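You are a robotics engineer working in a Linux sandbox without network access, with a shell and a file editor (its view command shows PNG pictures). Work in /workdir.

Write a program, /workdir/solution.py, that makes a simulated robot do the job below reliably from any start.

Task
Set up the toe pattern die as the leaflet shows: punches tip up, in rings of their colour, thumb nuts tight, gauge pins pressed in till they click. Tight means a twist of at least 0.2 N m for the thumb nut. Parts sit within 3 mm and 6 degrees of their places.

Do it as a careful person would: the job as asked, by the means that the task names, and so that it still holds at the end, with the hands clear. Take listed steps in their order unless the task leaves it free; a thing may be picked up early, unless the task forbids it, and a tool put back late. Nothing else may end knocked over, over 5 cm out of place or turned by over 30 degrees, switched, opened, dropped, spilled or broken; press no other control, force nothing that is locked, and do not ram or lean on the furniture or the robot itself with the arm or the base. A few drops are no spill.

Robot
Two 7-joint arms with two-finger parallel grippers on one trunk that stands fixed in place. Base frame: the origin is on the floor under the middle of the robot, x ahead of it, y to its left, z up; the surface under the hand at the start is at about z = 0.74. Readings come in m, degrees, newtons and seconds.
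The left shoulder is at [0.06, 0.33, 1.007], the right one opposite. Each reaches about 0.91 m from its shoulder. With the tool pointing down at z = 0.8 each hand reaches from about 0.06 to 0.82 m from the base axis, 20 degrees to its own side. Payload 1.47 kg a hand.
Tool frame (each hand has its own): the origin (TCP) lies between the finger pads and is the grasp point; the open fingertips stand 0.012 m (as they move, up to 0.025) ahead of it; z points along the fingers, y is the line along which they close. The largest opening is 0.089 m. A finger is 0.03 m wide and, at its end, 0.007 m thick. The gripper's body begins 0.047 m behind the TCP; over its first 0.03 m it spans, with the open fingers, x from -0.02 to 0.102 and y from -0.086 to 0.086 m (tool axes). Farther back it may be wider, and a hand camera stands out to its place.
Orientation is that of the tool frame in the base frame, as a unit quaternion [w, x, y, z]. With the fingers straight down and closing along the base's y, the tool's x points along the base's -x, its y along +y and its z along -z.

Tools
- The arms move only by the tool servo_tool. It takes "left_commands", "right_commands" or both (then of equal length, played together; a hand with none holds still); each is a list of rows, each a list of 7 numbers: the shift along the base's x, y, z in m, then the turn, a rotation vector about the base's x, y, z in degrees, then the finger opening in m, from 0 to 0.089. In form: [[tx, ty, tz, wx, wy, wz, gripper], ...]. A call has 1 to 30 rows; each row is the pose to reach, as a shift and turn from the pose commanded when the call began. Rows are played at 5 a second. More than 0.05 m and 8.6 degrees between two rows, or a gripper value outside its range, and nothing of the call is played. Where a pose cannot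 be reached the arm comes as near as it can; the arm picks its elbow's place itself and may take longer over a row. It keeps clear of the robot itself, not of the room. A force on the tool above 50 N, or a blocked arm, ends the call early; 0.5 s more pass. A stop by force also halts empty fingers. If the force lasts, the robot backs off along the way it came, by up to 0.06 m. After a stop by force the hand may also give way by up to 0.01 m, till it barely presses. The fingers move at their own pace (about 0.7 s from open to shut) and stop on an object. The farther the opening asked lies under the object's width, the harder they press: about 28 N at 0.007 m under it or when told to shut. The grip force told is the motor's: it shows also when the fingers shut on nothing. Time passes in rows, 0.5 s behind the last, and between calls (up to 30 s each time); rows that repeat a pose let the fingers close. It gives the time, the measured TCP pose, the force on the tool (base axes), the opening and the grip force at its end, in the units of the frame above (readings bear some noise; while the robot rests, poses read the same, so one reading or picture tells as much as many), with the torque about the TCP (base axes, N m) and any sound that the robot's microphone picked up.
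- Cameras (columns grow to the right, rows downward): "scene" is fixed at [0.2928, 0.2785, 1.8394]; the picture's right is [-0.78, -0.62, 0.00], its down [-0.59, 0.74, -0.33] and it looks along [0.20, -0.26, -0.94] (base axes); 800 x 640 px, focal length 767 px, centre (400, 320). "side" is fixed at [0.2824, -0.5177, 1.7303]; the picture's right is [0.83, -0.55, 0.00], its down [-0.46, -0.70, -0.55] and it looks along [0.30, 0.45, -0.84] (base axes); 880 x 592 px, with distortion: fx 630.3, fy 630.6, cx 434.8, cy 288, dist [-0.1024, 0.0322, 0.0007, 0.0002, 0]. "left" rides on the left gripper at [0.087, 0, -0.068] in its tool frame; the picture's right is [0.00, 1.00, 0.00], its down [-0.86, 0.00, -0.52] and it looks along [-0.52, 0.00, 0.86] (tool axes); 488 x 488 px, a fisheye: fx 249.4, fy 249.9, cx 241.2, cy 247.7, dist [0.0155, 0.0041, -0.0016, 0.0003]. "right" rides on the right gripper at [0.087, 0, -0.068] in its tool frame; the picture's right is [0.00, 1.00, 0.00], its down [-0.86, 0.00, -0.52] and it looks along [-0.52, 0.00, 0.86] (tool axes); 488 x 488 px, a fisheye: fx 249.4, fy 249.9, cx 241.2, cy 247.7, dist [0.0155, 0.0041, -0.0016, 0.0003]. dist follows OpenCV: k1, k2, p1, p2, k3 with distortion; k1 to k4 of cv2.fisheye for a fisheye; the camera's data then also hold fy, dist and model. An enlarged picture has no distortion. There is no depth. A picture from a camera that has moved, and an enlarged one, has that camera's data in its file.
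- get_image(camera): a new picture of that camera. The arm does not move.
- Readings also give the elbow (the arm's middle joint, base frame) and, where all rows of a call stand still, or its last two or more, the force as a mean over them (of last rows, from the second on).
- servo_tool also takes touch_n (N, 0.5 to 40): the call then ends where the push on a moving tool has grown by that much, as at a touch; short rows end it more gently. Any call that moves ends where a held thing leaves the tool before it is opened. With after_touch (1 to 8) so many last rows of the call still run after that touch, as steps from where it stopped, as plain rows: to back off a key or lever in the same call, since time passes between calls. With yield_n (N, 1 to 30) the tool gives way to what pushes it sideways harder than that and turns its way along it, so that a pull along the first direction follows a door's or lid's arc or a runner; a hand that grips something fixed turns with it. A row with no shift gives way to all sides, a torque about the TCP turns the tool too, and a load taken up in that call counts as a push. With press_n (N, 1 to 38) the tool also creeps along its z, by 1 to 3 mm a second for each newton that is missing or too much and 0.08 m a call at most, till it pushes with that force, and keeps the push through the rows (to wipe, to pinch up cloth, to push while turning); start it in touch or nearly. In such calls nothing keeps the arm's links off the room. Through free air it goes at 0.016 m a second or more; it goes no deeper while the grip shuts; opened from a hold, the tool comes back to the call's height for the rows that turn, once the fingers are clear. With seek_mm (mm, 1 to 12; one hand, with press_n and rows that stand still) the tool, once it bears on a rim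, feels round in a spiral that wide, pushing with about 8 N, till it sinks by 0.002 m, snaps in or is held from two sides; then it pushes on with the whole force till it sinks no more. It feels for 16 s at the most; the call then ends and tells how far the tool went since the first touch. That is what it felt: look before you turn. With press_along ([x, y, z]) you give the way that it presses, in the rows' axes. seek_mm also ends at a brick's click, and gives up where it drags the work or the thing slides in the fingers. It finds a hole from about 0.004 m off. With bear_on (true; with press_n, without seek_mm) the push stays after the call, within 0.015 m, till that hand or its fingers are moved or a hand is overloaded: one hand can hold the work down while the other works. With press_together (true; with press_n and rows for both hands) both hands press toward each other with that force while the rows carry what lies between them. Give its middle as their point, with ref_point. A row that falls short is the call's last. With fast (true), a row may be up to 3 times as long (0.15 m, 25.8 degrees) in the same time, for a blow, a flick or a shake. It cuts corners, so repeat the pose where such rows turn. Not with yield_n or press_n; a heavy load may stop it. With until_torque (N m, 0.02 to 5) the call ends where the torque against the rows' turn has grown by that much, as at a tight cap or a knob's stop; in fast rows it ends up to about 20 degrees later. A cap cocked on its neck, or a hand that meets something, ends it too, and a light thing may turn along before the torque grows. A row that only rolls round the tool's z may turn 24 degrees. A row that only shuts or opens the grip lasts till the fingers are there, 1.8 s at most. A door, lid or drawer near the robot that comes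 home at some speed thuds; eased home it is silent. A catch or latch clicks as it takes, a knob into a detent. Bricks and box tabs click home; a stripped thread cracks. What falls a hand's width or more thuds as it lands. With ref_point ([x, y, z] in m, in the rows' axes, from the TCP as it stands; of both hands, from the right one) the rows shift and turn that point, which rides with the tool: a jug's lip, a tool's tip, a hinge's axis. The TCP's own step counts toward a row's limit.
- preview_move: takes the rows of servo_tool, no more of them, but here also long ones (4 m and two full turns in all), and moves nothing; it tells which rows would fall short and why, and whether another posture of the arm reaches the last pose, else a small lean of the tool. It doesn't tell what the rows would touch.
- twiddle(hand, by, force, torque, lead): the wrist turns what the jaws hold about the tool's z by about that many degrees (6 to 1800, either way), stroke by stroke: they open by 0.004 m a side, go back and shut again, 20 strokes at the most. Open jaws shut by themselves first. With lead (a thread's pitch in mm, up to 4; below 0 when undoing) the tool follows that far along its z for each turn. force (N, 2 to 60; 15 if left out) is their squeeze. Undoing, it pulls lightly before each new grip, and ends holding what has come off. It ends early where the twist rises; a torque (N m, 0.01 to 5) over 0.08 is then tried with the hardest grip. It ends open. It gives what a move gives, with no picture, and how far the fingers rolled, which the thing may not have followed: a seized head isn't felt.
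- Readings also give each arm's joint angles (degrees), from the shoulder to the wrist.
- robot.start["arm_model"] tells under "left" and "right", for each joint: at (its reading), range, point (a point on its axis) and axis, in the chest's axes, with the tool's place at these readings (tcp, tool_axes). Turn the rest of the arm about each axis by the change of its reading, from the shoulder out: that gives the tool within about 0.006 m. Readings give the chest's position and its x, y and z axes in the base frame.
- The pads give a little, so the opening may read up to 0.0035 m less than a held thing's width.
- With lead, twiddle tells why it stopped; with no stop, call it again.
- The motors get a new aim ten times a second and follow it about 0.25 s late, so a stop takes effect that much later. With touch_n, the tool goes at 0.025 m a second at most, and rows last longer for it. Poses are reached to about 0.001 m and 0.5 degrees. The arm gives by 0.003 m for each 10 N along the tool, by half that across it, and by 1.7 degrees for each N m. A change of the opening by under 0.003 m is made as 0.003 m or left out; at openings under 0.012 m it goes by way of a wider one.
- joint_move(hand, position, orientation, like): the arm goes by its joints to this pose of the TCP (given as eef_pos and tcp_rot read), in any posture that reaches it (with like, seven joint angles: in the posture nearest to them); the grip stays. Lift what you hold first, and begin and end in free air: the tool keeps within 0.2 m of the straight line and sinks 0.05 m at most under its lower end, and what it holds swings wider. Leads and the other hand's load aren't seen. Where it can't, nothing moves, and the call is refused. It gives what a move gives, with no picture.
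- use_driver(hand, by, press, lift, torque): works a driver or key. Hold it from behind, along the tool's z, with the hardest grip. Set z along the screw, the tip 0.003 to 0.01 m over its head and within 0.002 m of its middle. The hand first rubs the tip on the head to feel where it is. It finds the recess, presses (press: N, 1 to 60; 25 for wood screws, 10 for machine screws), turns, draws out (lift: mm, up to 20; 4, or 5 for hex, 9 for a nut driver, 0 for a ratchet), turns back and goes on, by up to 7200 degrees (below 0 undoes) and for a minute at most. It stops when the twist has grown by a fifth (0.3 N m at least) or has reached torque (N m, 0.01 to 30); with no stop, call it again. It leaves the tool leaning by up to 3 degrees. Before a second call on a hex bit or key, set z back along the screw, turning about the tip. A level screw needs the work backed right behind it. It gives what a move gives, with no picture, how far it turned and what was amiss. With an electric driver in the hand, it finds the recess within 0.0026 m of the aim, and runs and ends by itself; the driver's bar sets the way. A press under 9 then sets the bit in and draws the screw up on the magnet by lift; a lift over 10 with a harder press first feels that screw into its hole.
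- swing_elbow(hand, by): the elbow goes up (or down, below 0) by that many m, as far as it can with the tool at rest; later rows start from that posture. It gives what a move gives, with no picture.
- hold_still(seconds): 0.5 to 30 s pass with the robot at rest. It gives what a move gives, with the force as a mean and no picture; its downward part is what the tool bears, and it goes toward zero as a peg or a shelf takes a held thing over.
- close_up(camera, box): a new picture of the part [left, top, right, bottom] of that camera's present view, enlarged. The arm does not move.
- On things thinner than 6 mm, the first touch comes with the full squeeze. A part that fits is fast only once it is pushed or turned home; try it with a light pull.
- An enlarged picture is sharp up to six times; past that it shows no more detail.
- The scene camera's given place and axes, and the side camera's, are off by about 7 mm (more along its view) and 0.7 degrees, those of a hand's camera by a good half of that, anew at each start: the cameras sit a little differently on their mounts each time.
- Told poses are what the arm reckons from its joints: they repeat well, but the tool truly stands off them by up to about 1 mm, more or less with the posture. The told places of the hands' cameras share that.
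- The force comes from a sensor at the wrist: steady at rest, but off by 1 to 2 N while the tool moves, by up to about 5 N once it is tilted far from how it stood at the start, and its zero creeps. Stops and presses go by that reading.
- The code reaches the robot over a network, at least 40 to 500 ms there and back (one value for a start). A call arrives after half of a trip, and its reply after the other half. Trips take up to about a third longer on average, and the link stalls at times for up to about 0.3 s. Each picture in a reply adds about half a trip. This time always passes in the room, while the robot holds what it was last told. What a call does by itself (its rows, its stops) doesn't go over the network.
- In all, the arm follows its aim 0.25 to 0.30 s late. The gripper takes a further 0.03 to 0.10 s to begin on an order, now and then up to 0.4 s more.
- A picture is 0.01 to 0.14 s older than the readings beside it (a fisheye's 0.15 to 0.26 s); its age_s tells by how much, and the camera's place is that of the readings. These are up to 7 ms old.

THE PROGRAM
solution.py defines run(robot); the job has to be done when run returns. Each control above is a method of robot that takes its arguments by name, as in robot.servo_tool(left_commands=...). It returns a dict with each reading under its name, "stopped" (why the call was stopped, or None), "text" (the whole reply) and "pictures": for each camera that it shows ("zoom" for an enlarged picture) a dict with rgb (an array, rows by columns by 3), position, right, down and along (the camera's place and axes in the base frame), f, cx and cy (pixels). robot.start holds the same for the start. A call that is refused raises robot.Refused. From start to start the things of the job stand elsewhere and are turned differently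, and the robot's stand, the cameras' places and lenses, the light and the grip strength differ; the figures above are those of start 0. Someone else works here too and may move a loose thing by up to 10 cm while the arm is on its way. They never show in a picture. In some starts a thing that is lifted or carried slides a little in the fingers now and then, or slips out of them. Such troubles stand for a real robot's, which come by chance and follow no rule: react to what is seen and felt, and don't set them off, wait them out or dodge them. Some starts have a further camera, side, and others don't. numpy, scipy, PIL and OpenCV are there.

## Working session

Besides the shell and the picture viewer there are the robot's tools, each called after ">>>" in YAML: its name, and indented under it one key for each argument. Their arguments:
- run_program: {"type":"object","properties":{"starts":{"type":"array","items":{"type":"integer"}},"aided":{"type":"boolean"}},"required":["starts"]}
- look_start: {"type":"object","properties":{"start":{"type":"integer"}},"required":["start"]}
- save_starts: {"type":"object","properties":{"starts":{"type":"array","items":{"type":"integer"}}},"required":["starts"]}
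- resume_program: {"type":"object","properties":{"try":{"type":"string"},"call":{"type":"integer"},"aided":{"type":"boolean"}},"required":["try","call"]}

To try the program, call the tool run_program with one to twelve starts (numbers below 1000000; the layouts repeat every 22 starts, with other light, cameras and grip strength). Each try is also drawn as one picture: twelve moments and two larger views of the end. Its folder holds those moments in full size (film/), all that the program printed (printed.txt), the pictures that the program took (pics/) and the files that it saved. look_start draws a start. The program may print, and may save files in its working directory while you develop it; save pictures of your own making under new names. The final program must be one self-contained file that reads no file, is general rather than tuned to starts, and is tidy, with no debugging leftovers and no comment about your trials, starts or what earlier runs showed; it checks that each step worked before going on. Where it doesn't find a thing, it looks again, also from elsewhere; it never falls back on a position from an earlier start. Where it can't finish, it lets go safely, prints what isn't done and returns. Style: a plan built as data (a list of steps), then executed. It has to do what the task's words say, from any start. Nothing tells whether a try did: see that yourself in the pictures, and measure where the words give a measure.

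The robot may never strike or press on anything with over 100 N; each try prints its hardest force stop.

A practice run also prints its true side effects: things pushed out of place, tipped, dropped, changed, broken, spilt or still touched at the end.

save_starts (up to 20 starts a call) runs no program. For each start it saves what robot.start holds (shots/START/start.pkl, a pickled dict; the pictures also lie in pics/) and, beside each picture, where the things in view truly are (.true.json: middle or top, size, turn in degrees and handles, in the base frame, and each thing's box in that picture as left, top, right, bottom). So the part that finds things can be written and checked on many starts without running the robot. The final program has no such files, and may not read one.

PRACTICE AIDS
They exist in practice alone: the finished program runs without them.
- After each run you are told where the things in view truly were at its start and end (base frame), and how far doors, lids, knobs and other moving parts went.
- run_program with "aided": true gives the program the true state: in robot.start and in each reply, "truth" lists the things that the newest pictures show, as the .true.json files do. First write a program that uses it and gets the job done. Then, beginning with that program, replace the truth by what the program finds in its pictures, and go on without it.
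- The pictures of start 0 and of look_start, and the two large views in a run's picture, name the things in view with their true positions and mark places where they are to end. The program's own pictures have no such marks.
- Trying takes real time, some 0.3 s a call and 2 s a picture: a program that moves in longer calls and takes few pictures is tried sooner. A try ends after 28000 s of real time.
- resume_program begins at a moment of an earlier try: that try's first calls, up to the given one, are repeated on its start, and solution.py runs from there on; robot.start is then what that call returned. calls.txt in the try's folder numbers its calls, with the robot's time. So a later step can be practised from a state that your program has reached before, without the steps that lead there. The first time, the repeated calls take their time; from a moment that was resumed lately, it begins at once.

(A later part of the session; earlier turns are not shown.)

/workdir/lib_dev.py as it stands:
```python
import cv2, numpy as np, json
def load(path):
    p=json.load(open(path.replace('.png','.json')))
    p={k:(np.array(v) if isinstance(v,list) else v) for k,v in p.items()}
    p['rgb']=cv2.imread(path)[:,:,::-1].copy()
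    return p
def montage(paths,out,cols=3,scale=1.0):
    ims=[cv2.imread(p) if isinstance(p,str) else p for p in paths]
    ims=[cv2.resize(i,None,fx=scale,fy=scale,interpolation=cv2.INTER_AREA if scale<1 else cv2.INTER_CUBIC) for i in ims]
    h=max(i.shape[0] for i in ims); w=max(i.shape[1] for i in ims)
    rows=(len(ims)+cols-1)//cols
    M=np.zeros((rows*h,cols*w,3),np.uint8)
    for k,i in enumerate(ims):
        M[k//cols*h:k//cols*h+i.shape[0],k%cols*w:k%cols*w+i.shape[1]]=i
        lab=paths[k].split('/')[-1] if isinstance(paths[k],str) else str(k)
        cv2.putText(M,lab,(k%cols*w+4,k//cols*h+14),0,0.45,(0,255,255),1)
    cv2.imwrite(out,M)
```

>>> run_program:
  starts: [0]

```text
start 0: the program ran to its end; ended at 82 s after 63 calls; force stops 0; side effects: none; picture: runs/005_start0/film.png
truly, at the start (base frame, m): backing plate middle [0.619, 0.324, 0.762], turned -63.0 degrees; punch holder middle [0.699, 0.365, 0.769], turned -63.0 degrees; stripper plate middle [0.539, 0.283, 0.763], turned -63.0 degrees; large punch middle [0.57, -0.307, 0.765], turned -90.0 degrees; medium punch middle [0.53, -0.227, 0.765], turned -90.0 degrees; medium punch middle [0.57, -0.347, 0.765], turned -90.0 degrees; medium punch middle [0.61, -0.267, 0.765], turned -90.0 degrees; medium punch middle [0.53, -0.387, 0.765], turned -90.0 degrees; small punch middle [0.53, -0.267, 0.765], turned -90.0 degrees; small punch middle [0.53, -0.307, 0.765], turned -90.0 degrees; small punch middle [0.53, -0.347, 0.765], turned -90.0 degrees; small punch middle [0.57, -0.227, 0.765], turned -90.0 degrees; small punch middle [0.57, -0.267, 0.765], turned -90.0 degrees; small punch middle [0.57, -0.387, 0.765], turned -90.0 degrees; urethane spring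 middle [0.72, 0.017, 0.748], turned 61.0 degrees; urethane spring middle [0.685, -0.157, 0.748], turned 120.0 degrees
truly, at the end (base frame, m): backing plate middle [0.619, 0.324, 0.762], turned -63.0 degrees; punch holder middle [0.699, 0.365, 0.769], turned -63.0 degrees; stripper plate middle [0.539, 0.283, 0.763], turned -63.0 degrees; large punch middle [0.57, -0.307, 0.765], turned -90.0 degrees; medium punch middle [0.53, -0.227, 0.765], turned -90.0 degrees; medium punch middle [0.57, -0.347, 0.765], turned -90.0 degrees; medium punch middle [0.61, -0.267, 0.765], turned -90.0 degrees; medium punch middle [0.53, -0.387, 0.765], turned -90.0 degrees; small punch middle [0.53, -0.267, 0.765], turned -90.0 degrees; small punch middle [0.53, -0.307, 0.765], turned -90.0 degrees; small punch middle [0.53, -0.347, 0.765], turned -90.0 degrees; small punch middle [0.57, -0.227, 0.765], turned -90.0 degrees; small punch middle [0.57, -0.267, 0.765], turned -90.0 degrees; small punch middle [0.57, -0.387, 0.765], turned -90.0 degrees; urethane spring middle [0.72, 0.017, 0.748], turned 61.0 degrees; urethane spring middle [0.685, -0.157, 0.748], turned 120.0 degrees
, 63.7, -169.6] 46.0
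[ 0.  0. 20.] n2 h0 err [ 0.  -0.8 -0.1] [ 0.    0.   -0.11] [65.3, 35.6, -47.7, 91.2, 28.2, 65.9, -168.7] 47.2
[  0.   0. -20.] n2 h0 err [ 0.5 -0.2 -0.3] [ 0.    0.11 -0.11] [64.6, 36.9, -46.3, 92.4, 29.0, 63.5, -169.2] 48.4
[ 0.  0. 20.] n8 h0 err [-0.1 -0.4  0. ] [ 0.    0.   -0.11] [65.7, 35.9, -48.3, 91.1, 28.6, 66.0, -168.9] 50.8
[  0.   0. -20.] n8 h0 err [0.2 0.7 0.2] [ 0.    0.   -0.11] [65.0, 37.1, -46.9, 92.3, 29.5, 63.6, -169.4] 53.2
[ 0.  0. 20.] n8 h0 err [-0.1  0.4 -0.4] [ 0.    0.   -0.11] [65.1, 35.5, -47.3, 91.1, 28.0, 65.8, -168.5] 55.5
[  0.   0. -20.] n8 h0 err [ 0.5 -0.1 -0.4] [ 0.    0.11 -0.11] [65.3, 37.5, -47.5, 92.3, 30.0, 63.8, -169.8] 57.9
[ 0.  0. 20.] n8 h0 err [ 0.  -0.1  0.1] [ 0.    0.   -0.11] [65.5, 35.8, -47.9, 91.2, 28.4, 65.9, -168.8] 60.3
[  0.   0. -20.] n8 h0 err [ 0.2 -0.6  0.1] [ 0.    0.11 -0.11] [64.8, 36.9, -46.6, 92.5, 29.2, 63.5, -169.3] 62.7
[ 0.  0. 20.] n2 h5 err [ 0.1  0.2 -0.1] [ 0.    0.   -0.11] [64.8, 35.4, -47.0, 91.1, 27.7, 65.8, -168.3] 64.9
[  0.   0. -20.] n2 h5 err [-0.3 -0.2  0.6] [ 0.    0.   -0.11] [65.4, 37.2, -47.4, 92.5, 29.8, 63.7, -169.6] 67.1
[ 0.  0. 20.] n2 h5 err [ 0.4 -0.2  0.2] [ 0.    0.   -0.11] [65.3, 35.8, -47.7, 91.0, 28.3, 66.0, -168.7] 69.3
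[  0.   0. -20.] n2 h5 err [-0.1 -0.3  0.1] [ 0.    0.   -0.11] [64.8, 36.8, -46.4, 92.6, 29.0, 63.3, -169.2] 71.5
[ 0.  0. -2.] n1 h0 err [ 0.7  0.3 -0.2] [ 0.    0.   -0.11] [64.5, 37.1, -46.2, 92.4, 29.2, 63.2, -169.3] 72.5
[ 0.  0. -2.] n1 h0 err [ 0.8  0.1 -0.3] [ 0.    0.   -0.11] [64.5, 37.2, -46.1, 92.6, 29.3, 62.9, -169.3] 73.5
[ 0.  0. -2.] n1 h0 err [ 0.4  0.1 -0.5] [ 0.    0.   -0.11] [64.4, 37.3, -45.9, 92.7, 29.4, 62.7, -169.4] 74.5
[ 0.  0. -2.] n1 h0 err [ 0.3  0.2 -0.4] [ 0.    0.11 -0.11] [64.3, 37.4, -45.8, 92.9, 29.5, 62.5, -169.4] 75.5
[ 0.  0. -2.] n1 h0 err [ 0.3  0.1 -0.4] [ 0.    0.11 -0.11] [64.3, 37.6, -45.7, 93.0, 29.5, 62.2, -169.5] 76.4
[ 0.  0. -2.] n1 h0 err [ 0.4 -0.2 -0.4] [ 0.    0.11 -0.11] [64.2, 37.7, -45.5, 93.1, 29.6, 62.0, -169.6] 77.5
[ 0.  0. -2.] n1 h0 err [0.5 0.4 0.1] [ 0.    0.   -0.11] [65.0, 38.3, -46.6, 93.2, 30.7, 62.0, -170.2] 78.5
[ 0.  0. -2.] n1 h0 err [ 0.6 -0.  -0.2] [ 0.    0.   -0.11] [64.9, 38.5, -46.5, 93.3, 30.8, 61.8, -170.2] 79.4
[ 0.  0. 20.] n2 h0 err [-0.2 -0.4  0. ] [ 0.    0.   -0.11] [65.1, 36.7, -47.0, 92.3, 29.1, 64.0, -169.2] 80.6
[  0.   0. -20.] n1 h0 err [ 0.1 -0.3 -0.4] [ 0.    0.11 -0.11] [64.3, 38.0, -45.5, 93.5, 30.0, 61.5, -169.8] 82.2
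```

```bash
cd /workdir; cat $(ls -d runs/*/ | tail -1)/printed.txt
```

```text
[ 181.2  266.3 -167.6] n10 h0 err [0.1 0.2 0.5] [-0.23  0.11 -0.11] [65.1, 37.0, -47.1, 92.5, 29.4, 63.8, -169.6] 2.8
still err [-0.1  0.4  0.1] [ 0.    0.   -0.11] [65.1, 36.9, -47.1, 92.8, 29.5, 63.5, -169.7] 4.5
still err [-0.1  0.4  0.1] [ 0.    0.   -0.11] [65.1, 36.9, -47.1, 92.8, 29.5, 63.5, -169.7] 6.2
still err [-0.1  0.4  0.1] [ 0.    0.   -0.11] [65.1, 36.9, -47.1, 92.8, 29.5, 63.5, -169.7] 8.0
[0. 0. 0.] n1 h0 err [-0.1  0.4  0.1] [ 0.    0.   -0.11] [65.1, 36.9, -47.1, 92.8, 29.5, 63.5, -169.7] 9.0
[0. 0. 0.] n1 h0 err [-0.1  0.4  0.1] [ 0.    0.   -0.11] [65.1, 36.9, -47.1, 92.8, 29.5, 63.5, -169.7] 9.9
[0. 0. 0.] n1 h0 err [-0.1  0.4  0.1] [ 0.    0.   -0.11] [65.1, 36.9, -47.1, 92.8, 29.5, 63.5, -169.7] 10.9
[0.2 0.  0. ] n1 h0 err [-0.3  0.4  0.1] [ 0.    0.   -0.11] [65.1, 36.9, -47.1, 92.8, 29.5, 63.5, -169.7] 11.9
[0.2 0.  0. ] n1 h0 err [-0.5  0.4  0.1] [ 0.    0.   -0.11] [65.1, 36.9, -47.1, 92.8, 29.5, 63.5, -169.7] 12.9
[0.2 0.  0. ] n1 h0 err [ 0.  -0.6 -0.1] [ 0.    0.   -0.11] [65.0, 36.9, -47.0, 92.7, 29.5, 63.5, -169.7] 13.9
[0.2 0.  0. ] n1 h0 err [0.8 0.2 0.4] [ 0.    0.   -0.11] [64.8, 37.1, -47.0, 92.4, 29.5, 63.6, -169.7] 14.9
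[0.2 0.  0. ] n1 h0 err [0.5 0.1 0.1] [ 0.    0.   -0.11] [64.8, 37.1, -47.0, 92.4, 29.5, 63.6, -169.7] 15.9
[0.2 0.  0. ] n1 h0 err [0.3 0.2 0.1] [ 0.    0.   -0.11] [64.8, 37.1, -47.0, 92.4, 29.5, 63.6, -169.7] 16.9
[0.2 0.  0. ] n1 h0 err [0.1 0.2 0.1] [ 0.    0.   -0.11] [64.8, 37.1, -47.0, 92.4, 29.5, 63.6, -169.7] 17.9
[0.2 0.  0. ] n1 h0 err [-0.1  0.2  0.1] [ 0.    0.   -0.11] [64.8, 37.1, -47.0, 92.4, 29.5, 63.6, -169.7] 18.9
[0.2 0.  0. ] n1 h0 err [-0.3  0.2  0.1] [ 0.    0.   -0.11] [64.8, 37.1, -47.0, 92.4, 29.5, 63.6, -169.7] 19.9
[0.2 0.  0. ] n1 h0 err [-0.5  0.2  0.1] [ 0.    0.   -0.11] [64.8, 37.1, -47.0, 92.4, 29.5, 63.6, -169.7] 20.9
[-0.2  0.   0. ] n1 h0 err [-0.3  0.2  0.1] [ 0.    0.   -0.11] [64.8, 37.1, -47.0, 92.4, 29.5, 63.6, -169.7] 21.9
[-0.2  0.   0. ] n1 h0 err [-0.1  0.2  0.1] [ 0.    0.   -0.11] [64.8, 37.1, -47.0, 92.4, 29.5, 63.6, -169.7] 22.8
[-0.2  0.   0. ] n1 h0 err [0.1 0.2 0.1] [ 0.    0.   -0.11] [64.8, 37.1, -47.0, 92.4, 29.5, 63.6, -169.7] 23.8
[-0.2  0.   0. ] n1 h0 err [0.3 0.2 0.1] [ 0.    0.   -0.11] [64.8, 37.1, -47.0, 92.4, 29.5, 63.6, -169.7] 24.8
[-0.2  0.   0. ] n1 h0 err [0.5 0.2 0.1] [ 0.    0.   -0.11] [64.8, 37.1, -47.0, 92.4, 29.5, 63.6, -169.7] 25.8
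[-0.2  0.   0. ] n1 h0 err [0.7 0.2 0.1] [ 0.    0.   -0.11] [64.8, 37.1, -47.0, 92.4, 29.5, 63.6, -169.7] 26.8
[-0.2  0.   0. ] n1 h0 err [0.9 0.2 0.1] [ 0.    0.   -0.11] [64.8, 37.1, -47.0, 92.4, 29.5, 63.6, -169.7] 27.8
[-0.2  0.   0. ] n1 h0 err [ 0.  -0.5  0.1] [ 0.    0.   -0.11] [65.0, 36.9, -47.0, 92.8, 29.4, 63.4, -169.7] 28.8
[-0.2  0.   0. ] n1 h0 err [ 0.3 -0.4  0.1] [ 0.    0.   -0.11] [65.0, 36.9, -47.0, 92.7, 29.4, 63.5, -169.7] 29.8
[-0.2  0.   0. ] n1 h0 err [-0.1  0.4  0.1] [ 0.    0.   -0.11] [65.1, 36.9, -47.0, 92.8, 29.4, 63.4, -169.6] 30.8
[0.  0.3 0. ] n1 h0 err [-0.1  0.1  0.1] [ 0.    0.   -0.11] [65.1, 36.9, -47.0, 92.8, 29.4, 63.4, -169.6] 31.8
[0.  0.3 0. ] n1 h0 err [-0.1 -0.2  0.1] [ 0.    0.   -0.11] [65.1, 36.9, -47.0, 92.8, 29.4, 63.4, -169.6] 32.8
[0.  0.3 0. ] n1 h0 err [-0.1 -0.5  0.1] [ 0.    0.   -0.11] [65.1, 36.9, -47.0, 92.8, 29.4, 63.4, -169.6] 33.8
[0.  0.3 0. ] n1 h0 err [0.9 0.1 0. ] [ 0.    0.   -0.11] [64.9, 37.1, -46.9, 92.5, 29.4, 63.6, -169.6] 34.7
[0.  0.3 0. ] n1 h0 err [-0.2  0.5  0.1] [ 0.    0.   -0.11] [65.0, 37.0, -46.9, 92.6, 29.4, 63.5, -169.5] 35.7
[0.  0.3 0. ] n1 h0 err [-0.1  0.1  0.2] [ 0.    0.   -0.11] [65.0, 37.0, -46.9, 92.5, 29.4, 63.5, -169.5] 36.7
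[0.  0.3 0. ] n1 h0 err [-0.1 -0.2  0.2] [ 0.    0.   -0.11] [65.0, 37.0, -46.9, 92.5, 29.4, 63.5, -169.5] 37.7
[0.  0.3 0. ] n1 h0 err [-0.1 -0.5  0.2] [ 0.    0.   -0.11] [65.0, 37.0, -46.9, 92.5, 29.4, 63.5, -169.5] 38.7
[ 0.  0. 20.] n2 h0 err [-0.1 -0.3  0.6] [ 0.    0.   -0.11] [65.1, 35.4, -47.3, 91.2, 27.9, 65.8, -168.5] 39.9
[  0.   0. -20.] n2 h0 err [ 0.1 -0.  -0.1] [ 0.    0.11 -0.11] [65.5, 37.4, -47.5, 92.4, 29.9, 63.8, -169.7] 41.1
[ 0.  0. 20.] n2 h0 err [ 0.3 -0.1  0.5] [ 0.    0.   -0.11] [65.5, 35.7, -47.9, 91.1, 28.3, 66.0, -168.7] 42.4
[  0.   0. -20.] n2 h0 err [ 0.2 -0.5  0.1] [ 0.    0.11 -0.11] [64.7, 36.9, -46.5, 92.4, 29.2, 63.5, -169.3] 43.6
[ 0.  0. 20.] n2 h0 err [ 0.   0.2 -0.2] [ 0.    0.   -0.11] [64.8, 35.4, -46.9, 91.1, 27.6, 65.7, -168.3] 44.8
[  0.   0. -20.] n2 h0 err [-0.2  0.1  0.2] [ 0.    0.11 -0.11] [65.3, 37.2, -47.3, 92.5, 29.7, 63.7, -169.6] 46.0
[ 0.  0. 20.] n2 h0 err [ 0.  -0.8 -0.1] [ 0.    0.   -0.11] [65.3, 35.6, -47.7, 91.2, 28.2, 65.9, -168.7] 47.2
[  0.   0. -20.] n2 h0 err [ 0.5 -0.2 -0.3] [ 0.    0.11 -0.11] [64.6, 36.9, -46.3, 92.4, 29.0, 63.5, -169.2] 48.4
[ 0.  0. 20.] n8 h0 err [-0.1 -0.4  0. ] [ 0.    0.   -0.11] [65.7, 35.9, -48.3, 91.1, 28.6, 66.0, -168.9] 50.8
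[  0.   0. -20.] n8 h0 err [0.2 0.7 0.2] [ 0.    0.   -0.11] [65.0, 37.1, -46.9, 92.3, 29.5, 63.6, -169.4] 53.2
[ 0.  0. 20.] n8 h0 err [-0.1  0.4 -0.4] [ 0.    0.   -0.11] [65.1, 35.5, -47.3, 91.1, 28.0, 65.8, -168.5] 55.5
[  0.   0. -20.] n8 h0 err [ 0.5 -0.1 -0.4] [ 0.    0.11 -0.11] [65.3, 37.5, -47.5, 92.3, 30.0, 63.8, -169.8] 57.9
[ 0.  0. 20.] n8 h0 err [ 0.  -0.1  0.1] [ 0.    0.   -0.11] [65.5, 35.8, -47.9, 91.2, 28.4, 65.9, -168.8] 60.3
[  0.   0. -20.] n8 h0 err [ 0.2 -0.6  0.1] [ 0.    0.11 -0.11] [64.8, 36.9, -46.6, 92.5, 29.2, 63.5, -169.3] 62.7
[ 0.  0. 20.] n2 h5 err [ 0.1  0.2 -0.1] [ 0.    0.   -0.11] [64.8, 35.4, -47.0, 91.1, 27.7, 65.8, -168.3] 64.9
[  0.   0. -20.] n2 h5 err [-0.3 -0.2  0.6] [ 0.    0.   -0.11] [65.4, 37.2, -47.4, 92.5, 29.8, 63.7, -169.6] 67.1
[ 0.  0. 20.] n2 h5 err [ 0.4 -0.2  0.2] [ 0.    0.   -0.11] [65.3, 35.8, -47.7, 91.0, 28.3, 66.0, -168.7] 69.3
[  0.   0. -20.] n2 h5 err [-0.1 -0.3  0.1] [ 0.    0.   -0.11] [64.8, 36.8, -46.4, 92.6, 29.0, 63.3, -169.2] 71.5
[ 0.  0. -2.] n1 h0 err [ 0.7  0.3 -0.2] [ 0.    0.   -0.11] [64.5, 37.1, -46.2, 92.4, 29.2, 63.2, -169.3] 72.5
[ 0.  0. -2.] n1 h0 err [ 0.8  0.1 -0.3] [ 0.    0.   -0.11] [64.5, 37.2, -46.1, 92.6, 29.3, 62.9, -169.3] 73.5
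[ 0.  0. -2.] n1 h0 err [ 0.4  0.1 -0.5] [ 0.    0.   -0.11] [64.4, 37.3, -45.9, 92.7, 29.4, 62.7, -169.4] 74.5
[ 0.  0. -2.] n1 h0 err [ 0.3  0.2 -0.4] [ 0.    0.11 -0.11] [64.3, 37.4, -45.8, 92.9, 29.5, 62.5, -169.4] 75.5
[ 0.  0. -2.] n1 h0 err [ 0.3  0.1 -0.4] [ 0.    0.11 -0.11] [64.3, 37.6, -45.7, 93.0, 29.5, 62.2, -169.5] 76.4
[ 0.  0. -2.] n1 h0 err [ 0.4 -0.2 -0.4] [ 0.    0.11 -0.11] [64.2, 37.7, -45.5, 93.1, 29.6, 62.0, -169.6] 77.5
[ 0.  0. -2.] n1 h0 err [0.5 0.4 0.1] [ 0.    0.   -0.11] [65.0, 38.3, -46.6, 93.2, 30.7, 62.0, -170.2] 78.5
[ 0.  0. -2.] n1 h0 err [ 0.6 -0.  -0.2] [ 0.    0.   -0.11] [64.9, 38.5, -46.5, 93.3, 30.8, 61.8, -170.2] 79.4
[ 0.  0. 20.] n2 h0 err [-0.2 -0.4  0. ] [ 0.    0.   -0.11] [65.1, 36.7, -47.0, 92.3, 29.1, 64.0, -169.2] 80.6
[  0.   0. -20.] n1 h0 err [ 0.1 -0.3 -0.4] [ 0.    0.11 -0.11] [64.3, 38.0, -45.5, 93.5, 30.0, 61.5, -169.8] 82.2
```

```bash
cd /workdir; cat > tmp/t1.py <<'EOF'
import pickle, numpy as np, cv2, sys
sys.path.insert(0,'.')
from lib_dev import *
from scipy.spatial.transform import Rotation as Rot
def proj(p,X):
    d=X-p['position']; x=d@p['right']; y=d@p['down']; z=d@p['along']
    if p.get('model')=='fisheye':
        r=np.hypot(x,y)+1e-12; t=np.arctan2(r,z); k=p['dist']
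        s=t*(1+k[0]*t**2+k[1]*t**4+k[2]*t**6+k[3]*t**8)/r; u,v=x*s,y*s
    else:
        u,v=x/z,y/z
        if 'dist' in p:
            k1,k2,p1,p2,k3=p['dist']; r2=u*u+v*v; s=1+k1*r2+k2*r2**2+k3*r2**3
            u,v=u*s+2*p1*u*v+p2*(r2+2*u*u), v*s+p1*(r2+2*v*v)+2*p2*u*v
    return np.stack([u*p['f']+p['cx'],v*p.get('fy',p['f'])+p['cy']],-1)
def ortho(p,z,x0=0.3,x1=1.05,y0=-0.75,y1=0.65,res=0.002):
    xs=np.arange(x1,x0,-res); ys=np.arange(y1,y0,-res)
    X=np.stack([*np.meshgrid(xs,ys,indexing='ij'),np.full((len(xs),len(ys)),z)],-1)
    uv=proj(p,X).astype(np.float32)
    return cv2.remap(p['rgb'],uv[...,0],uv[...,1],cv2.INTER_LINEAR)
if __name__=='__main__':
  ims=[]
  for s in range(32):
    d=pickle.load(open(f'shots/{s}/start.pkl','rb'))
    out=[]
    for h in ('left','right'):
        q=d[h+'_tcp_rot']; R=Rot.from_quat([*q[1:],q[0]]).as_matrix(); p=d['pictures'][h]
        out.append((np.round(R.T@(p['position']-d[h+'_eef_pos'])*1e3,1),np.round(R.T@p['along'],3),p['f'],p['rgb'].shape[:2],p.get('model')))
    best=[]
    for c in ('scene','side'):
        o=ortho(d['pictures'][c],0.758); hsv=cv2.cvtColor(o,cv2.COLOR_RGB2HSV)
        m=((hsv[...,0]>100)&(hsv[...,0]<120)&(hsv[...,1]>100)).astype(np.uint8)
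        cs=cv2.findContours(m,0,1)[0]; c_=max(cs,key=cv2.contourArea); (u,v),(w,hh),a=cv2.minAreaRect(c_)
        best.append((cv2.contourArea(c_),1.05-v*0.002,0.65-u*0.002,w*2,hh*2,a))
    b=max(best)
    print(s,np.round(b,3).tolist(),'reach L %.3f R %.3f'%(np.hypot(b[1]-.06,b[2]-.33),np.hypot(b[1]-.06,b[2]+.33)))
    if s<8: print('     ',out)
    if s<6: ims+= [ortho(d['pictures'][c],0.75)[...,::-1] for c in ('scene','left','right')]
  montage(ims[:12],'tmp/a.png',3,0.9)
EOF
python3 tmp/t1.py
```

```text
0 [6426.5, 0.618, -0.002, 244.0, 132.0, 0.0] reach L 0.649 R 0.647
      [(array([ 87.1,  -0.2, -67.9]), array([-0.518, -0.001,  0.855]), 249.4, (488, 488), 'fisheye'), (array([ 86. ,   0.8, -68.3]), array([-0.518, -0.   ,  0.855]), 249.4, (488, 488), 'fisheye')]
1 [9105.5, 0.667, -0.068, 149.002, 263.61, 89.37] reach L 0.726 R 0.661
      [(array([ 86.2,   0.8, -67.9]), array([-0.518, -0.001,  0.855]), 249.4, (488, 488), 'fisheye'), (array([ 86.4,  -1. , -68.4]), array([-0.518, -0.   ,  0.855]), 249.4, (488, 488), 'fisheye')]
2 [6160.5, 0.623, 0.083, 142.0, 278.0, 90.0] reach L 0.615 R 0.698
      [(array([ 86.7,   0.8, -67.6]), array([-0.516, -0.001,  0.856]), 249.4, (488, 488), 'fisheye'), (array([ 86. ,  -0.8, -68.8]), array([-0.516, -0.001,  0.856]), 249.4, (488, 488), 'fisheye')]
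3 [7893.0, 0.672, 0.039, 136.0, 250.0, 90.0] reach L 0.678 R 0.715
      [(array([ 85.9,   0.5, -67.6]), array([-0.517,  0.001,  0.856]), 249.4, (488, 488), 'fisheye'), (array([ 86.7,  -1. , -68.1]), array([-0.517,  0.001,  0.856]), 249.4, (488, 488), 'fisheye')]
4 [4009.0, 0.626, -0.074, 140.0, 268.0, 90.0] reach L 0.695 R 0.621
      [(array([ 87. ,  -1. , -67.8]), array([-0.517,  0.001,  0.856]), 249.4, (488, 488), 'fisheye'), (array([ 86.3,   1.1, -68.4]), array([-0.518, -0.001,  0.856]), 249.4, (488, 488), 'fisheye')]
5 [8094.5, 0.671, -0.006, 133.154, 256.727, 89.334] reach L 0.697 R 0.691
      [(array([ 85.6,  -0.2, -67.9]), array([-0.517, -0.   ,  0.856]), 249.4, (488, 488), 'fisheye'), (array([ 87.6,  -0.1, -68.2]), array([-0.517, -0.   ,  0.856]), 249.4, (488, 488), 'fisheye')]
6 [8546.5, 0.645, -0.111, 142.0, 254.0, 90.0] reach L 0.733 R 0.625
      [(array([ 85.7,  -0.5, -67.8]), array([-0.516,  0.001,  0.857]), 249.4, (488, 488), 'fisheye'), (array([ 87.3,   0.3, -68.4]), array([-0.516,  0.001,  0.856]), 249.4, (488, 488), 'fisheye')]
7 [8573.5, 0.672, -0.128, 136.0, 280.0, 90.0] reach L 0.764 R 0.644
      [(array([ 87.1,  -0.4, -67.8]), array([-0.517,  0.   ,  0.856]), 249.4, (488, 488), 'fisheye'), (array([ 85.2,   1.1, -66.3]), array([-0.517,  0.   ,  0.856]), 249.4, (488, 488), 'fisheye')]
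8 [9087.5, 0.634, -0.056, 283.87, 141.838, 0.556] reach L 0.692 R 0.636
9 [7416.0, 0.619, 0.004, 248.574, 134.78, 0.707] reach L 0.647 R 0.651
10 [3517.5, 0.681, 0.091, 131.825, 137.87, 88.668] reach L 0.666 R 0.750
11 [8896.5, 0.723, 0.037, 138.0, 282.0, 90.0] reach L 0.725 R 0.758
12 [3441.0, 0.665, -0.112, 138.0, 136.0, 90.0] reach L 0.749 R 0.643
13 [7556.0, 0.629, 0.086, 248.337, 132.282, 0.591] reach L 0.619 R 0.705
14 [8840.0, 0.612, 0.037, 148.0, 258.0, 90.0] reach L 0.625 R 0.663
15 [8421.0, 0.672, -0.013, 263.485, 135.833, 0.868] reach L 0.701 R 0.689
16 [9055.5, 0.673, -0.118, 134.0, 292.0, 90.0] reach L 0.759 R 0.649
17 [8695.5, 0.717, -0.021, 270.0, 138.0, 0.0] reach L 0.745 R 0.726
18 [8656.5, 0.682, 0.03, 260.0, 140.0, -0.0] reach L 0.691 R 0.719
19 [9023.0, 0.676, -0.058, 140.0, 280.0, 90.0] reach L 0.728 R 0.673
20 [8638.0, 0.637, -0.015, 286.093, 135.926, 0.494] reach L 0.672 R 0.657
21 [8141.0, 0.63, -0.019, 136.0, 258.0, 90.0] reach L 0.668 R 0.649
22 [8201.0, 0.626, -0.024, 136.0, 264.0, 90.0] reach L 0.668 R 0.643
23 [8904.5, 0.67, -0.067, 140.0, 274.0, 90.0] reach L 0.728 R 0.664
24 [9290.5, 0.618, 0.08, 148.0, 276.0, 90.0] reach L 0.611 R 0.692
25 [8443.0, 0.671, 0.035, 138.0, 258.0, 90.0] reach L 0.678 R 0.712
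26 [7805.5, 0.613, -0.068, 260.0, 134.0, -0.0] reach L 0.681 R 0.612
27 [7953.0, 0.678, -0.018, 136.0, 256.0, 90.0] reach L 0.709 R 0.692
28 [7604.5, 0.615, -0.125, 138.0, 286.0, 90.0] reach L 0.718 R 0.592
29 [8398.0, 0.673, -0.128, 132.874, 276.436, 89.384] reach L 0.765 R 0.646
30 [5378.0, 0.627, -0.052, 138.0, 252.0, 90.0] reach L 0.684 R 0.631
31 [6316.5, 0.629, -0.032, 264.0, 138.0, -0.0] reach L 0.674 R 0.642
```

View /workdir/tmp/a.png

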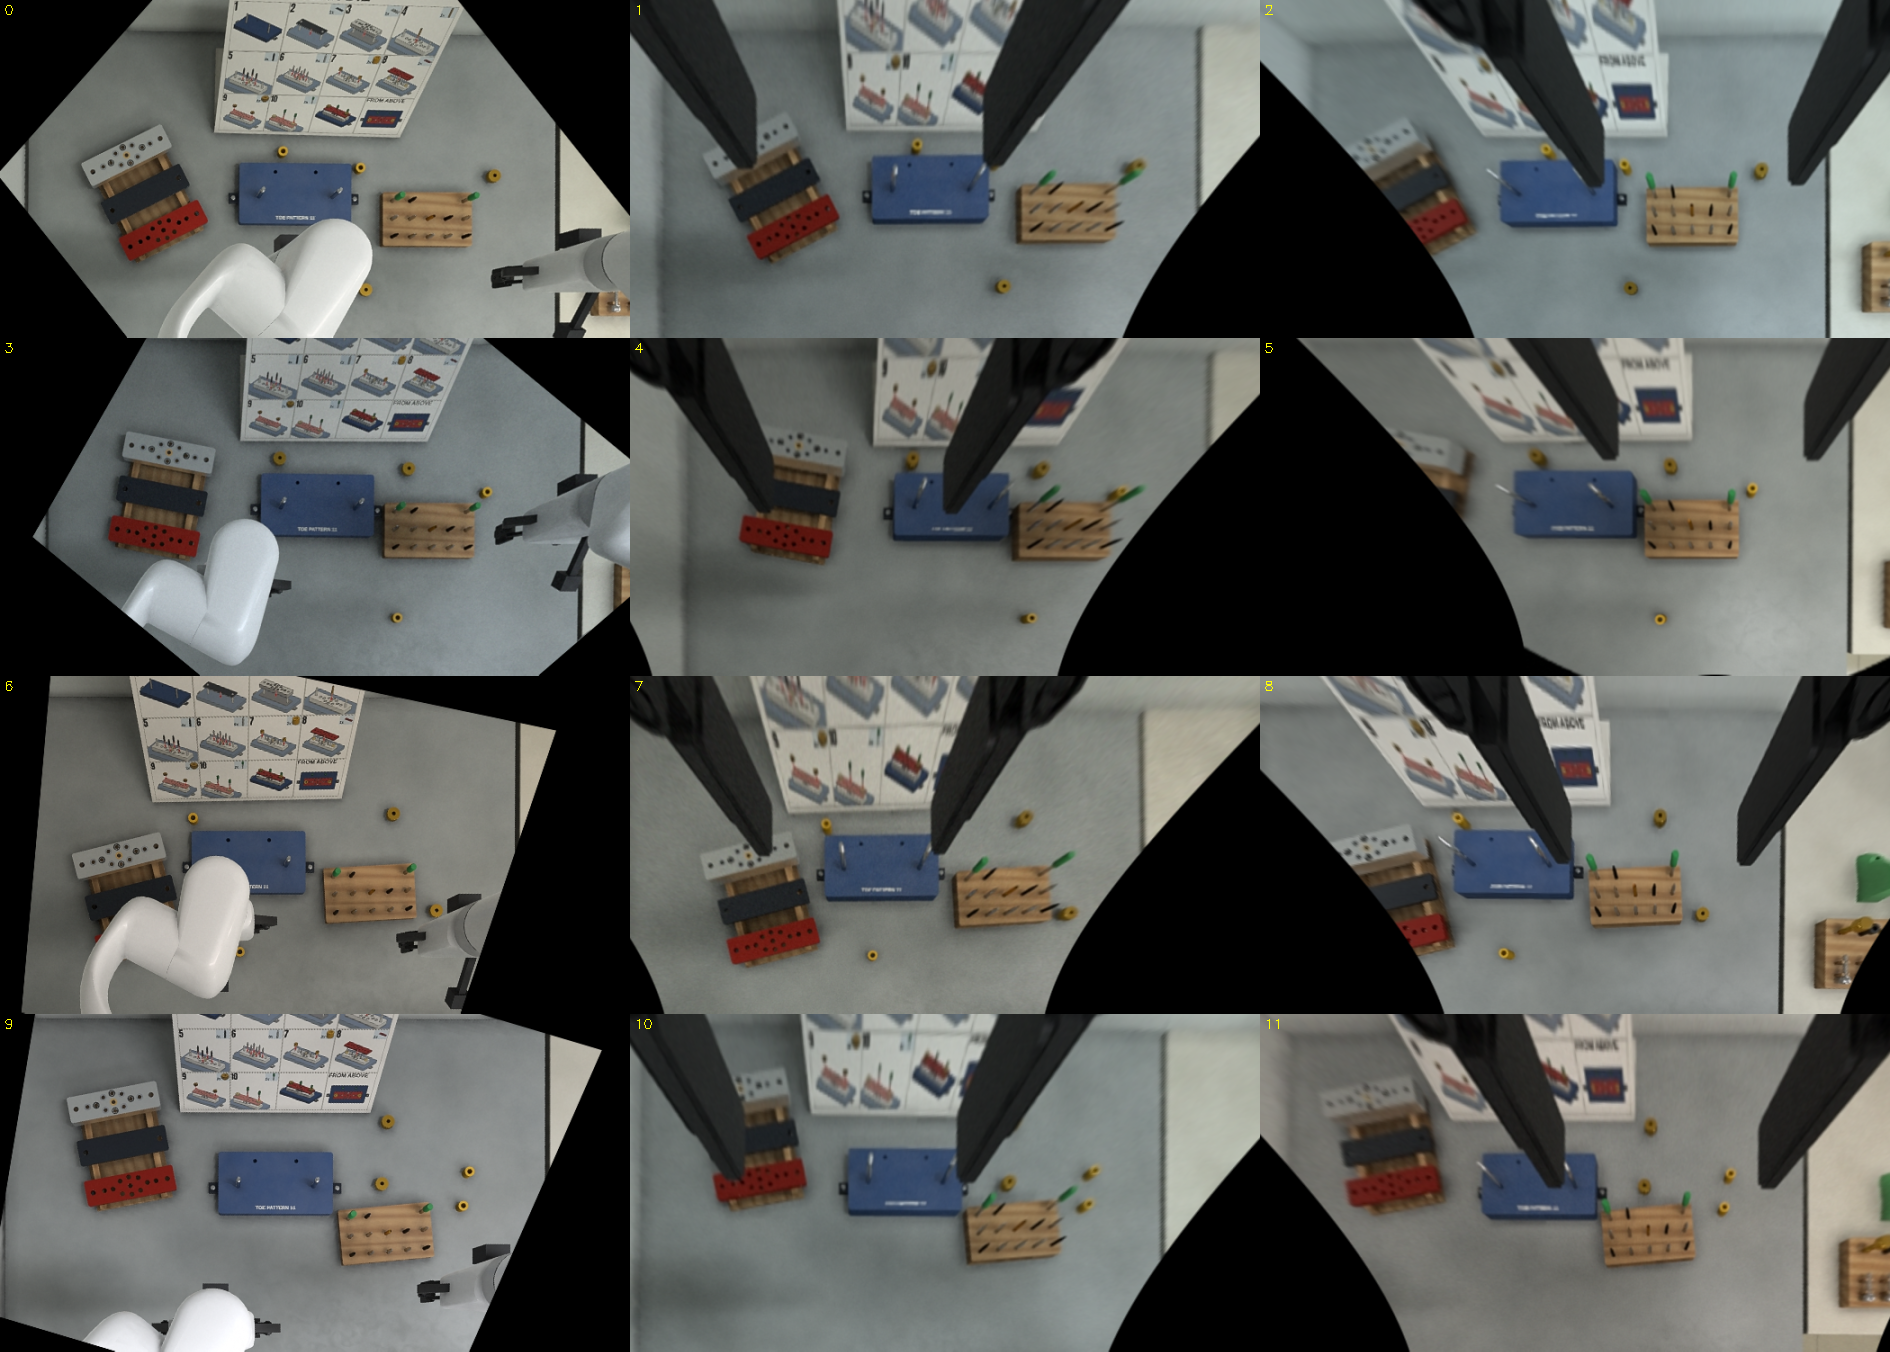

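```bash
cd /workdir; mkdir -p src; cat > src/base0.py <<'EOF'
import numpy as np, time, pickle, cv2
from scipy.spatial.transform import Rotation as Rot
def mat(q): return Rot.from_quat([q[1],q[2],q[3],q[0]]).as_matrix()
def Rz(a): return Rot.from_euler('z',a,degrees=True).as_matrix()
def Ry(a): return Rot.from_euler('y',a,degrees=True).as_matrix()
def Rx(a): return Rot.from_euler('x',a,degrees=True).as_matrix()
D=np.diag([-1.,1,-1])
def ori(yaw,tilt=0): return Rz(yaw)@Ry(tilt)@D
def proj(p,X):
    d=np.asarray(X)-p['position']; x=d@p['right']; y=d@p['down']; z=d@p['along']
    if p.get('model')=='fisheye':
        r=np.hypot(x,y)+1e-12; t=np.arctan2(r,z); k=p['dist']
        s=t*(1+k[0]*t**2+k[1]*t**4+k[2]*t**6+k[3]*t**8)/r; u,v=x*s,y*s
    else:
        u,v=x/z,y/z
        if 'dist' in p:
            k1,k2,p1,p2,k3=p['dist']; r2=u*u+v*v; s=1+k1*r2+k2*r2**2+k3*r2**3
            u,v=u*s+2*p1*u*v+p2*(r2+2*u*u), v*s+p1*(r2+2*v*v)+2*p2*u*v
    return np.stack([u*p['f']+p['cx'],v*p.get('fy',p['f'])+p['cy']],-1)
class Bot:
    def __init__(s,robot):
        s.r=robot; s.S=dict(robot.start); s.log=[]
        s.p={h:np.array(s.S[h+'_eef_pos']) for h in('left','right')}
        s.R={h:mat(s.S[h+'_tcp_rot']) for h in('left','right')}
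        s.g={h:0.089 for h in s.p}
        s.cam={c:dict(p) for c,p in robot.start['pictures'].items()}
        s.mount={}
        for h in s.p:
            c=s.cam[h]; s.mount[h]=(s.R[h].T@(c['position']-s.p[h]), s.R[h].T@np.array([c['right'],c['down'],c['along']]).T)
    def go(s,h,p=None,R=None,g=None,hold=2,step=0.04,**kw):
        p=s.p[h] if p is None else np.array(p,float); R=s.R[h] if R is None else R
        if g is not None: s.g[h]=g
        d=p-s.p[h]; w=np.degrees(Rot.from_matrix(R@s.R[h].T).as_rotvec())
        n=int(max(1,np.ceil(np.linalg.norm(d)/step),np.ceil(np.linalg.norm(w)/8)))
        rows=[[float(v) for v in (*(d*(k+1)/n),*(w*(k+1)/n),s.g[h])] for k in range(n)]; rows+=[rows[-1]]*hold
        r=s.r.servo_tool(**{h+'_commands':rows},**kw); s.S.update(r)
        m=np.array(r[h+'_eef_pos'])
        if r['stopped']:
            p=s.p[h]+d*((m-s.p[h])@d)/(d@d+1e-12)
        s.p[h],s.R[h]=p,R
        print('go',h,np.round(p,4),'err',np.round((m-p)*1e3,1),np.round(np.degrees(Rot.from_matrix(mat(r[h+'_tcp_rot'])@R.T).as_rotvec()),1),r[h+'_finger_gap'],r[h+'_wrist_force'],r[h+'_joint angles'],[l for l in r['text'].split('\n') if not l.startswith(('left_','right_','chest','time','left joints','right joints'))])
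        return r
    def view(s,c):
        v=dict(s.cam[c])
        if c in s.p:
            R=mat(s.S[c+'_tcp_rot']); v['position']=np.array(s.S[c+'_eef_pos'])+R@s.mount[c][0]; v['right'],v['down'],v['along']=(R@s.mount[c][1]).T
        return v
    def zoom(s,c,pts,pad=10,tag=''):
        v=s.view(c); uv=proj(v,np.array(pts,float)); H,W=v['rgb'].shape[:2]
        lo=np.clip(uv.min(0)-pad,0,[W-8,H-8]); hi=np.clip(uv.max(0)+pad,8,[W,H])
        p=s.r.close_up(camera=c,box=[int(lo[0]),int(lo[1]),int(hi[0]),int(hi[1])])['pictures']['zoom']
        s.log.append(dict(tag=tag,cam=c,pic=p,S={k:v for k,v in s.S.items() if k not in('pictures','arm_model')})); return p
    def full(s,c,tag=''):
        p=s.r.get_image(camera=c)['pictures'][c]
        s.log.append(dict(tag=tag,cam=c,pic=p,S={k:v for k,v in s.S.items() if k not in('pictures','arm_model')})); return p
    def save(s): pickle.dump(s.log,open('log.pkl','wb'))
def boxpts(c,h): return np.array(c)+np.array([[a,b,d] for a in(-1,1) for b in(-1,1) for d in(-1,1)])*np.array(h)
EOF
cat src/base0.py > solution.py; cat >> solution.py <<'EOF'
def run(robot):
    b=Bot(robot)
    b.go('left',[0.35,0.35,1.0],ori(45))
    die=np.array([0.622,-0.022,0.76])
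    b.zoom('scene',boxpts(die,[.08,.14,.01]),tag='die')
    b.zoom('side',boxpts(die,[.08,.14,.01]),tag='die')
    b.go('right',[0.60,-0.022,0.91],ori(-10))
    for yaw in(-10,-50,-90,-135,-180,-225):
        b.go('right',[0.60,-0.022,0.91],ori(yaw))
        b.zoom('right',boxpts(die,[.07,.13,.01]),tag='die')
    b.go('right',[0.60,-0.022,0.91],ori(-180))
    for z in(0.78,0.83,0.9):
      for ang in (0,30):
        for tilt in(0,20):
            T=np.array([0.06+0.9*np.cos(np.radians(ang)),-0.33+0.9*np.sin(np.radians(ang)),z])
            w=np.degrees(Rot.from_matrix(ori(-180+ang,tilt)@b.R['right'].T).as_rotvec())
            print(z,ang,tilt,robot.preview_move(right_commands=[[*map(float,T-b.p['right']),*map(float,w),0.05]])['text'])
    b.go('right',[0.622,-0.022,0.87],ori(-180,15),g=0.089)
    b.full('right','die'); b.zoom('right',boxpts(die,[.07,.13,.01]),tag='die')
    for y in(-0.08,0.08):
        b.zoom('right',boxpts(die+[0,y,0.03],[.01,.01,.035]),tag='stud')
    b.go('right',[0.622,-0.102,0.87],ori(-180,-15),g=0.089)
    b.zoom('right',boxpts(die+[0,-0.08,0.03],[.01,.01,.035]),tag='stud')
    b.go('right',[0.57,-0.307,0.87],ori(-180,0),g=0.089)
    blk=np.array([0.57,-0.307,0.77])
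    b.zoom('right',boxpts(blk,[.06,.1,.02]),tag='block')
    b.go('right',[0.57,-0.307,0.87],ori(-180,20),g=0.089)
    b.zoom('right',boxpts(blk,[.06,.1,.02]),tag='block')
    b.go('right',[0.57,-0.307,0.87],ori(-90,0),g=0.089)
    b.zoom('right',boxpts(blk,[.06,.1,.02]),tag='block')
    b.go('right',[0.55,-0.2,0.95],ori(-180,0),g=0.089)
    b.go('right',[0.65,-0.2,1.0],ori(-180,90),g=0.008)
    T=b.p['right']
    b.zoom('scene',boxpts(T+[-0.02,0,0],[.04,.04,.0]),tag='grip')
    b.zoom('scene',boxpts(T+[-0.12,0,0],[.15,.1,.05]),tag='grip')
    b.go('right',g=0.089,hold=4)
    b.zoom('scene',boxpts(T+[-0.12,0,0],[.15,.1,.05]),tag='grip')
    b.go('right',R=Rx(-90)@b.R['right'],g=0.008)
    b.zoom('scene',boxpts(T+[-0.02,0,0],[.04,.04,.0]),tag='grip')
    b.zoom('scene',boxpts(T+[-0.12,0,0],[.15,.1,.05]),tag='grip')
    b.go('left',[0.62,0.324,0.89],ori(117))
    for c in([0.699,0.365,0.778],[0.619,0.324,0.764],[0.539,0.283,0.766]):
        b.go('left',np.array(c)+[-0.02,0,0.10],ori(117))
        pts=boxpts([0,0,0],[.1,.03,0])@Rz(-63).T+c
        b.zoom('left',pts,tag='plate')
        b.zoom('left',boxpts([0,0,0],[.03,.03,0])+c,tag='plate')
    b.save()
EOF
```

```text
(no output)
```

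>>> run_program:
  starts: [0]

```text
start 0: the program ran to its end; ended at 67 s after 61 calls; force stops 0; side effects: none; picture: runs/006_start0/film.png
truly, at the start (base frame, m): backing plate middle [0.619, 0.324, 0.762], turned -63.0 degrees; punch holder middle [0.699, 0.365, 0.769], turned -63.0 degrees; stripper plate middle [0.539, 0.283, 0.763], turned -63.0 degrees; large punch middle [0.57, -0.307, 0.765], turned -90.0 degrees; medium punch middle [0.53, -0.227, 0.765], turned -90.0 degrees; medium punch middle [0.57, -0.347, 0.765], turned -90.0 degrees; medium punch middle [0.61, -0.267, 0.765], turned -90.0 degrees; medium punch middle [0.53, -0.387, 0.765], turned -90.0 degrees; small punch middle [0.53, -0.267, 0.765], turned -90.0 degrees; small punch middle [0.53, -0.307, 0.765], turned -90.0 degrees; small punch middle [0.53, -0.347, 0.765], turned -90.0 degrees; small punch middle [0.57, -0.227, 0.765], turned -90.0 degrees; small punch middle [0.57, -0.267, 0.765], turned -90.0 degrees; small punch middle [0.57, -0.387, 0.765], turned -90.0 degrees; urethane spring middle [0.72, 0.017, 0.748], turned 61.0 degrees; urethane spring middle [0.685, -0.157, 0.748], turned 120.0 degrees
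truly, at the end (base frame, m): backing plate middle [0.619, 0.324, 0.762], turned -63.0 degrees; punch holder middle [0.699, 0.365, 0.769], turned -63.0 degrees; stripper plate middle [0.539, 0.283, 0.763], turned -63.0 degrees; large punch middle [0.57, -0.307, 0.765], turned -90.0 degrees; medium punch middle [0.53, -0.227, 0.765], turned -90.0 degrees; medium punch middle [0.57, -0.347, 0.765], turned -90.0 degrees; medium punch middle [0.61, -0.267, 0.765], turned -90.0 degrees; medium punch middle [0.53, -0.387, 0.765], turned -90.0 degrees; small punch middle [0.53, -0.267, 0.765], turned -90.0 degrees; small punch middle [0.53, -0.307, 0.765], turned -90.0 degrees; small punch middle [0.53, -0.347, 0.765], turned -90.0 degrees; small punch middle [0.57, -0.227, 0.765], turned -90.0 degrees; small punch middle [0.57, -0.267, 0.765], turned -90.0 degrees; small punch middle [0.57, -0.387, 0.765], turned -90.0 degrees; urethane spring middle [0.72, 0.017, 0.748], turned 61.0 degrees; urethane spring middle [0.685, -0.157, 0.748], turned 120.0 degrees
lear posture reaches the last pose from here)
0.9 0 0 right hand would fall short: row 1 (row 1: the arm is stretched; short by 0.284 m and 0.0 degrees; no clear posture reaches the last pose from here)
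0.9 0 20 right hand would fall short: row 1 (row 1: the arm is stretched; short by 0.199 m and 8.0 degrees; no clear posture reaches the last pose from here)
0.9 30 0 right hand would fall short: row 1 (row 1: the arm is stretched; short by 0.193 m and 21.0 degrees; no clear posture reaches the last pose from here)
0.9 30 20 right hand would fall short: row 1 (row 1: the arm is stretched; short by 0.151 m and 19.0 degrees; no clear posture reaches the last pose from here)
go right [ 0.622 -0.022  0.87 ] err [ 0.  -0.1 -0.1] [-0.1  0.3 -0.2] 0.0888 [0.0, -0.3, -0.1] [82.3, 58.9, -72.8, 92.7, 58.5, 59.2, -0.9] []
go right [ 0.622 -0.102  0.87 ] err [0.4 0.4 0.1] [ 0.  -0.2  0.1] 0.0888 [0.2, 0.2, -0.1] [50.8, 60.3, -61.1, 62.9, 50.0, 96.2, -1.3] []
go right [ 0.57  -0.307  0.87 ] err [ 0.1  0.5 -0.2] [ 0.  -0.1  0.2] 0.0888 [0.2, -0.2, -0.1] [68.8, 46.1, -79.5, 112.4, 50.2, 67.2, -31.2] []
go right [ 0.57  -0.307  0.87 ] err [0.2 0.1 0.1] [-0.   0.1  0.1] 0.0888 [-0.1, -0.1, -0.3] [83.9, 41.9, -84.7, 129.9, 67.2, 42.5, -42.6] []
go right [ 0.57  -0.307  0.87 ] err [0.5 0.4 0.3] [ 0.2 -0.1  0.2] 0.0888 [0.0, -0.3, -0.1] [63.7, 33.6, -69.2, 113.8, 37.3, 59.0, -113.3] []
go right [ 0.55 -0.2   0.95] err [ 0.1  0.5 -0.4] [-0.2 -0.   0.3] 0.0888 [0.1, -0.1, -0.2] [85.0, 47.3, -91.4, 106.7, 48.1, 79.6, -18.6] []
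go right [ 0.65 -0.2   1.  ] err [-0.4 -0.1 -0.3] [0.1 0.3 0.2] 0.0071 [0.0, -0.5, -0.1] [99.5, 101.0, -90.3, 127.6, 174.9, 28.6, -74.6] []
go right [ 0.65 -0.2   1.  ] err [ 0.1 -0.2 -0.2] [ 0. -0. -0.] 0.0888 [0.1, -0.4, -0.2] [99.4, 101.3, -90.3, 127.5, 175.2, 28.6, -74.7] []
go right [ 0.65 -0.2   1.  ] err [ 0.2  0.5 -0.2] [-0.  -0.1 -0.1] 0.0071 [0.2, -0.4, -0.2] [99.3, 114.7, -91.8, 127.8, 168.7, 29.7, -146.0] []
go left [0.62  0.324 0.89 ] err [ 0.1  0.  -0.4] [0.  0.  0.1] 0.0888 [-0.2, 0.1, 0.1] [32.6, 25.9, -37.2, 101.6, 18.0, 58.6, -74.3] []
go left [0.679 0.365 0.878] err [ 0.  -0.2 -0.5] [ 0.  0. -0.] 0.0888 [-0.4, 0.1, 0.1] [21.7, 38.4, -33.7, 84.3, 22.5, 64.1, -79.2] []
go left [0.599 0.324 0.864] err [ 0.   0.1 -0.1] [ 0.1 -0.1  0.1] 0.0888 [-0.1, 0.2, 0.2] [34.6, 24.1, -37.8, 108.8, 18.2, 53.0, -74.8] []
go left [0.519 0.283 0.866] err [-0.2  0.3  0. ] [ 0.1 -0.1  0.1] 0.0888 [-0.2, 0.2, 0.2] [44.8, 8.0, -39.6, 127.4, 7.0, 46.6, -62.3] []
```

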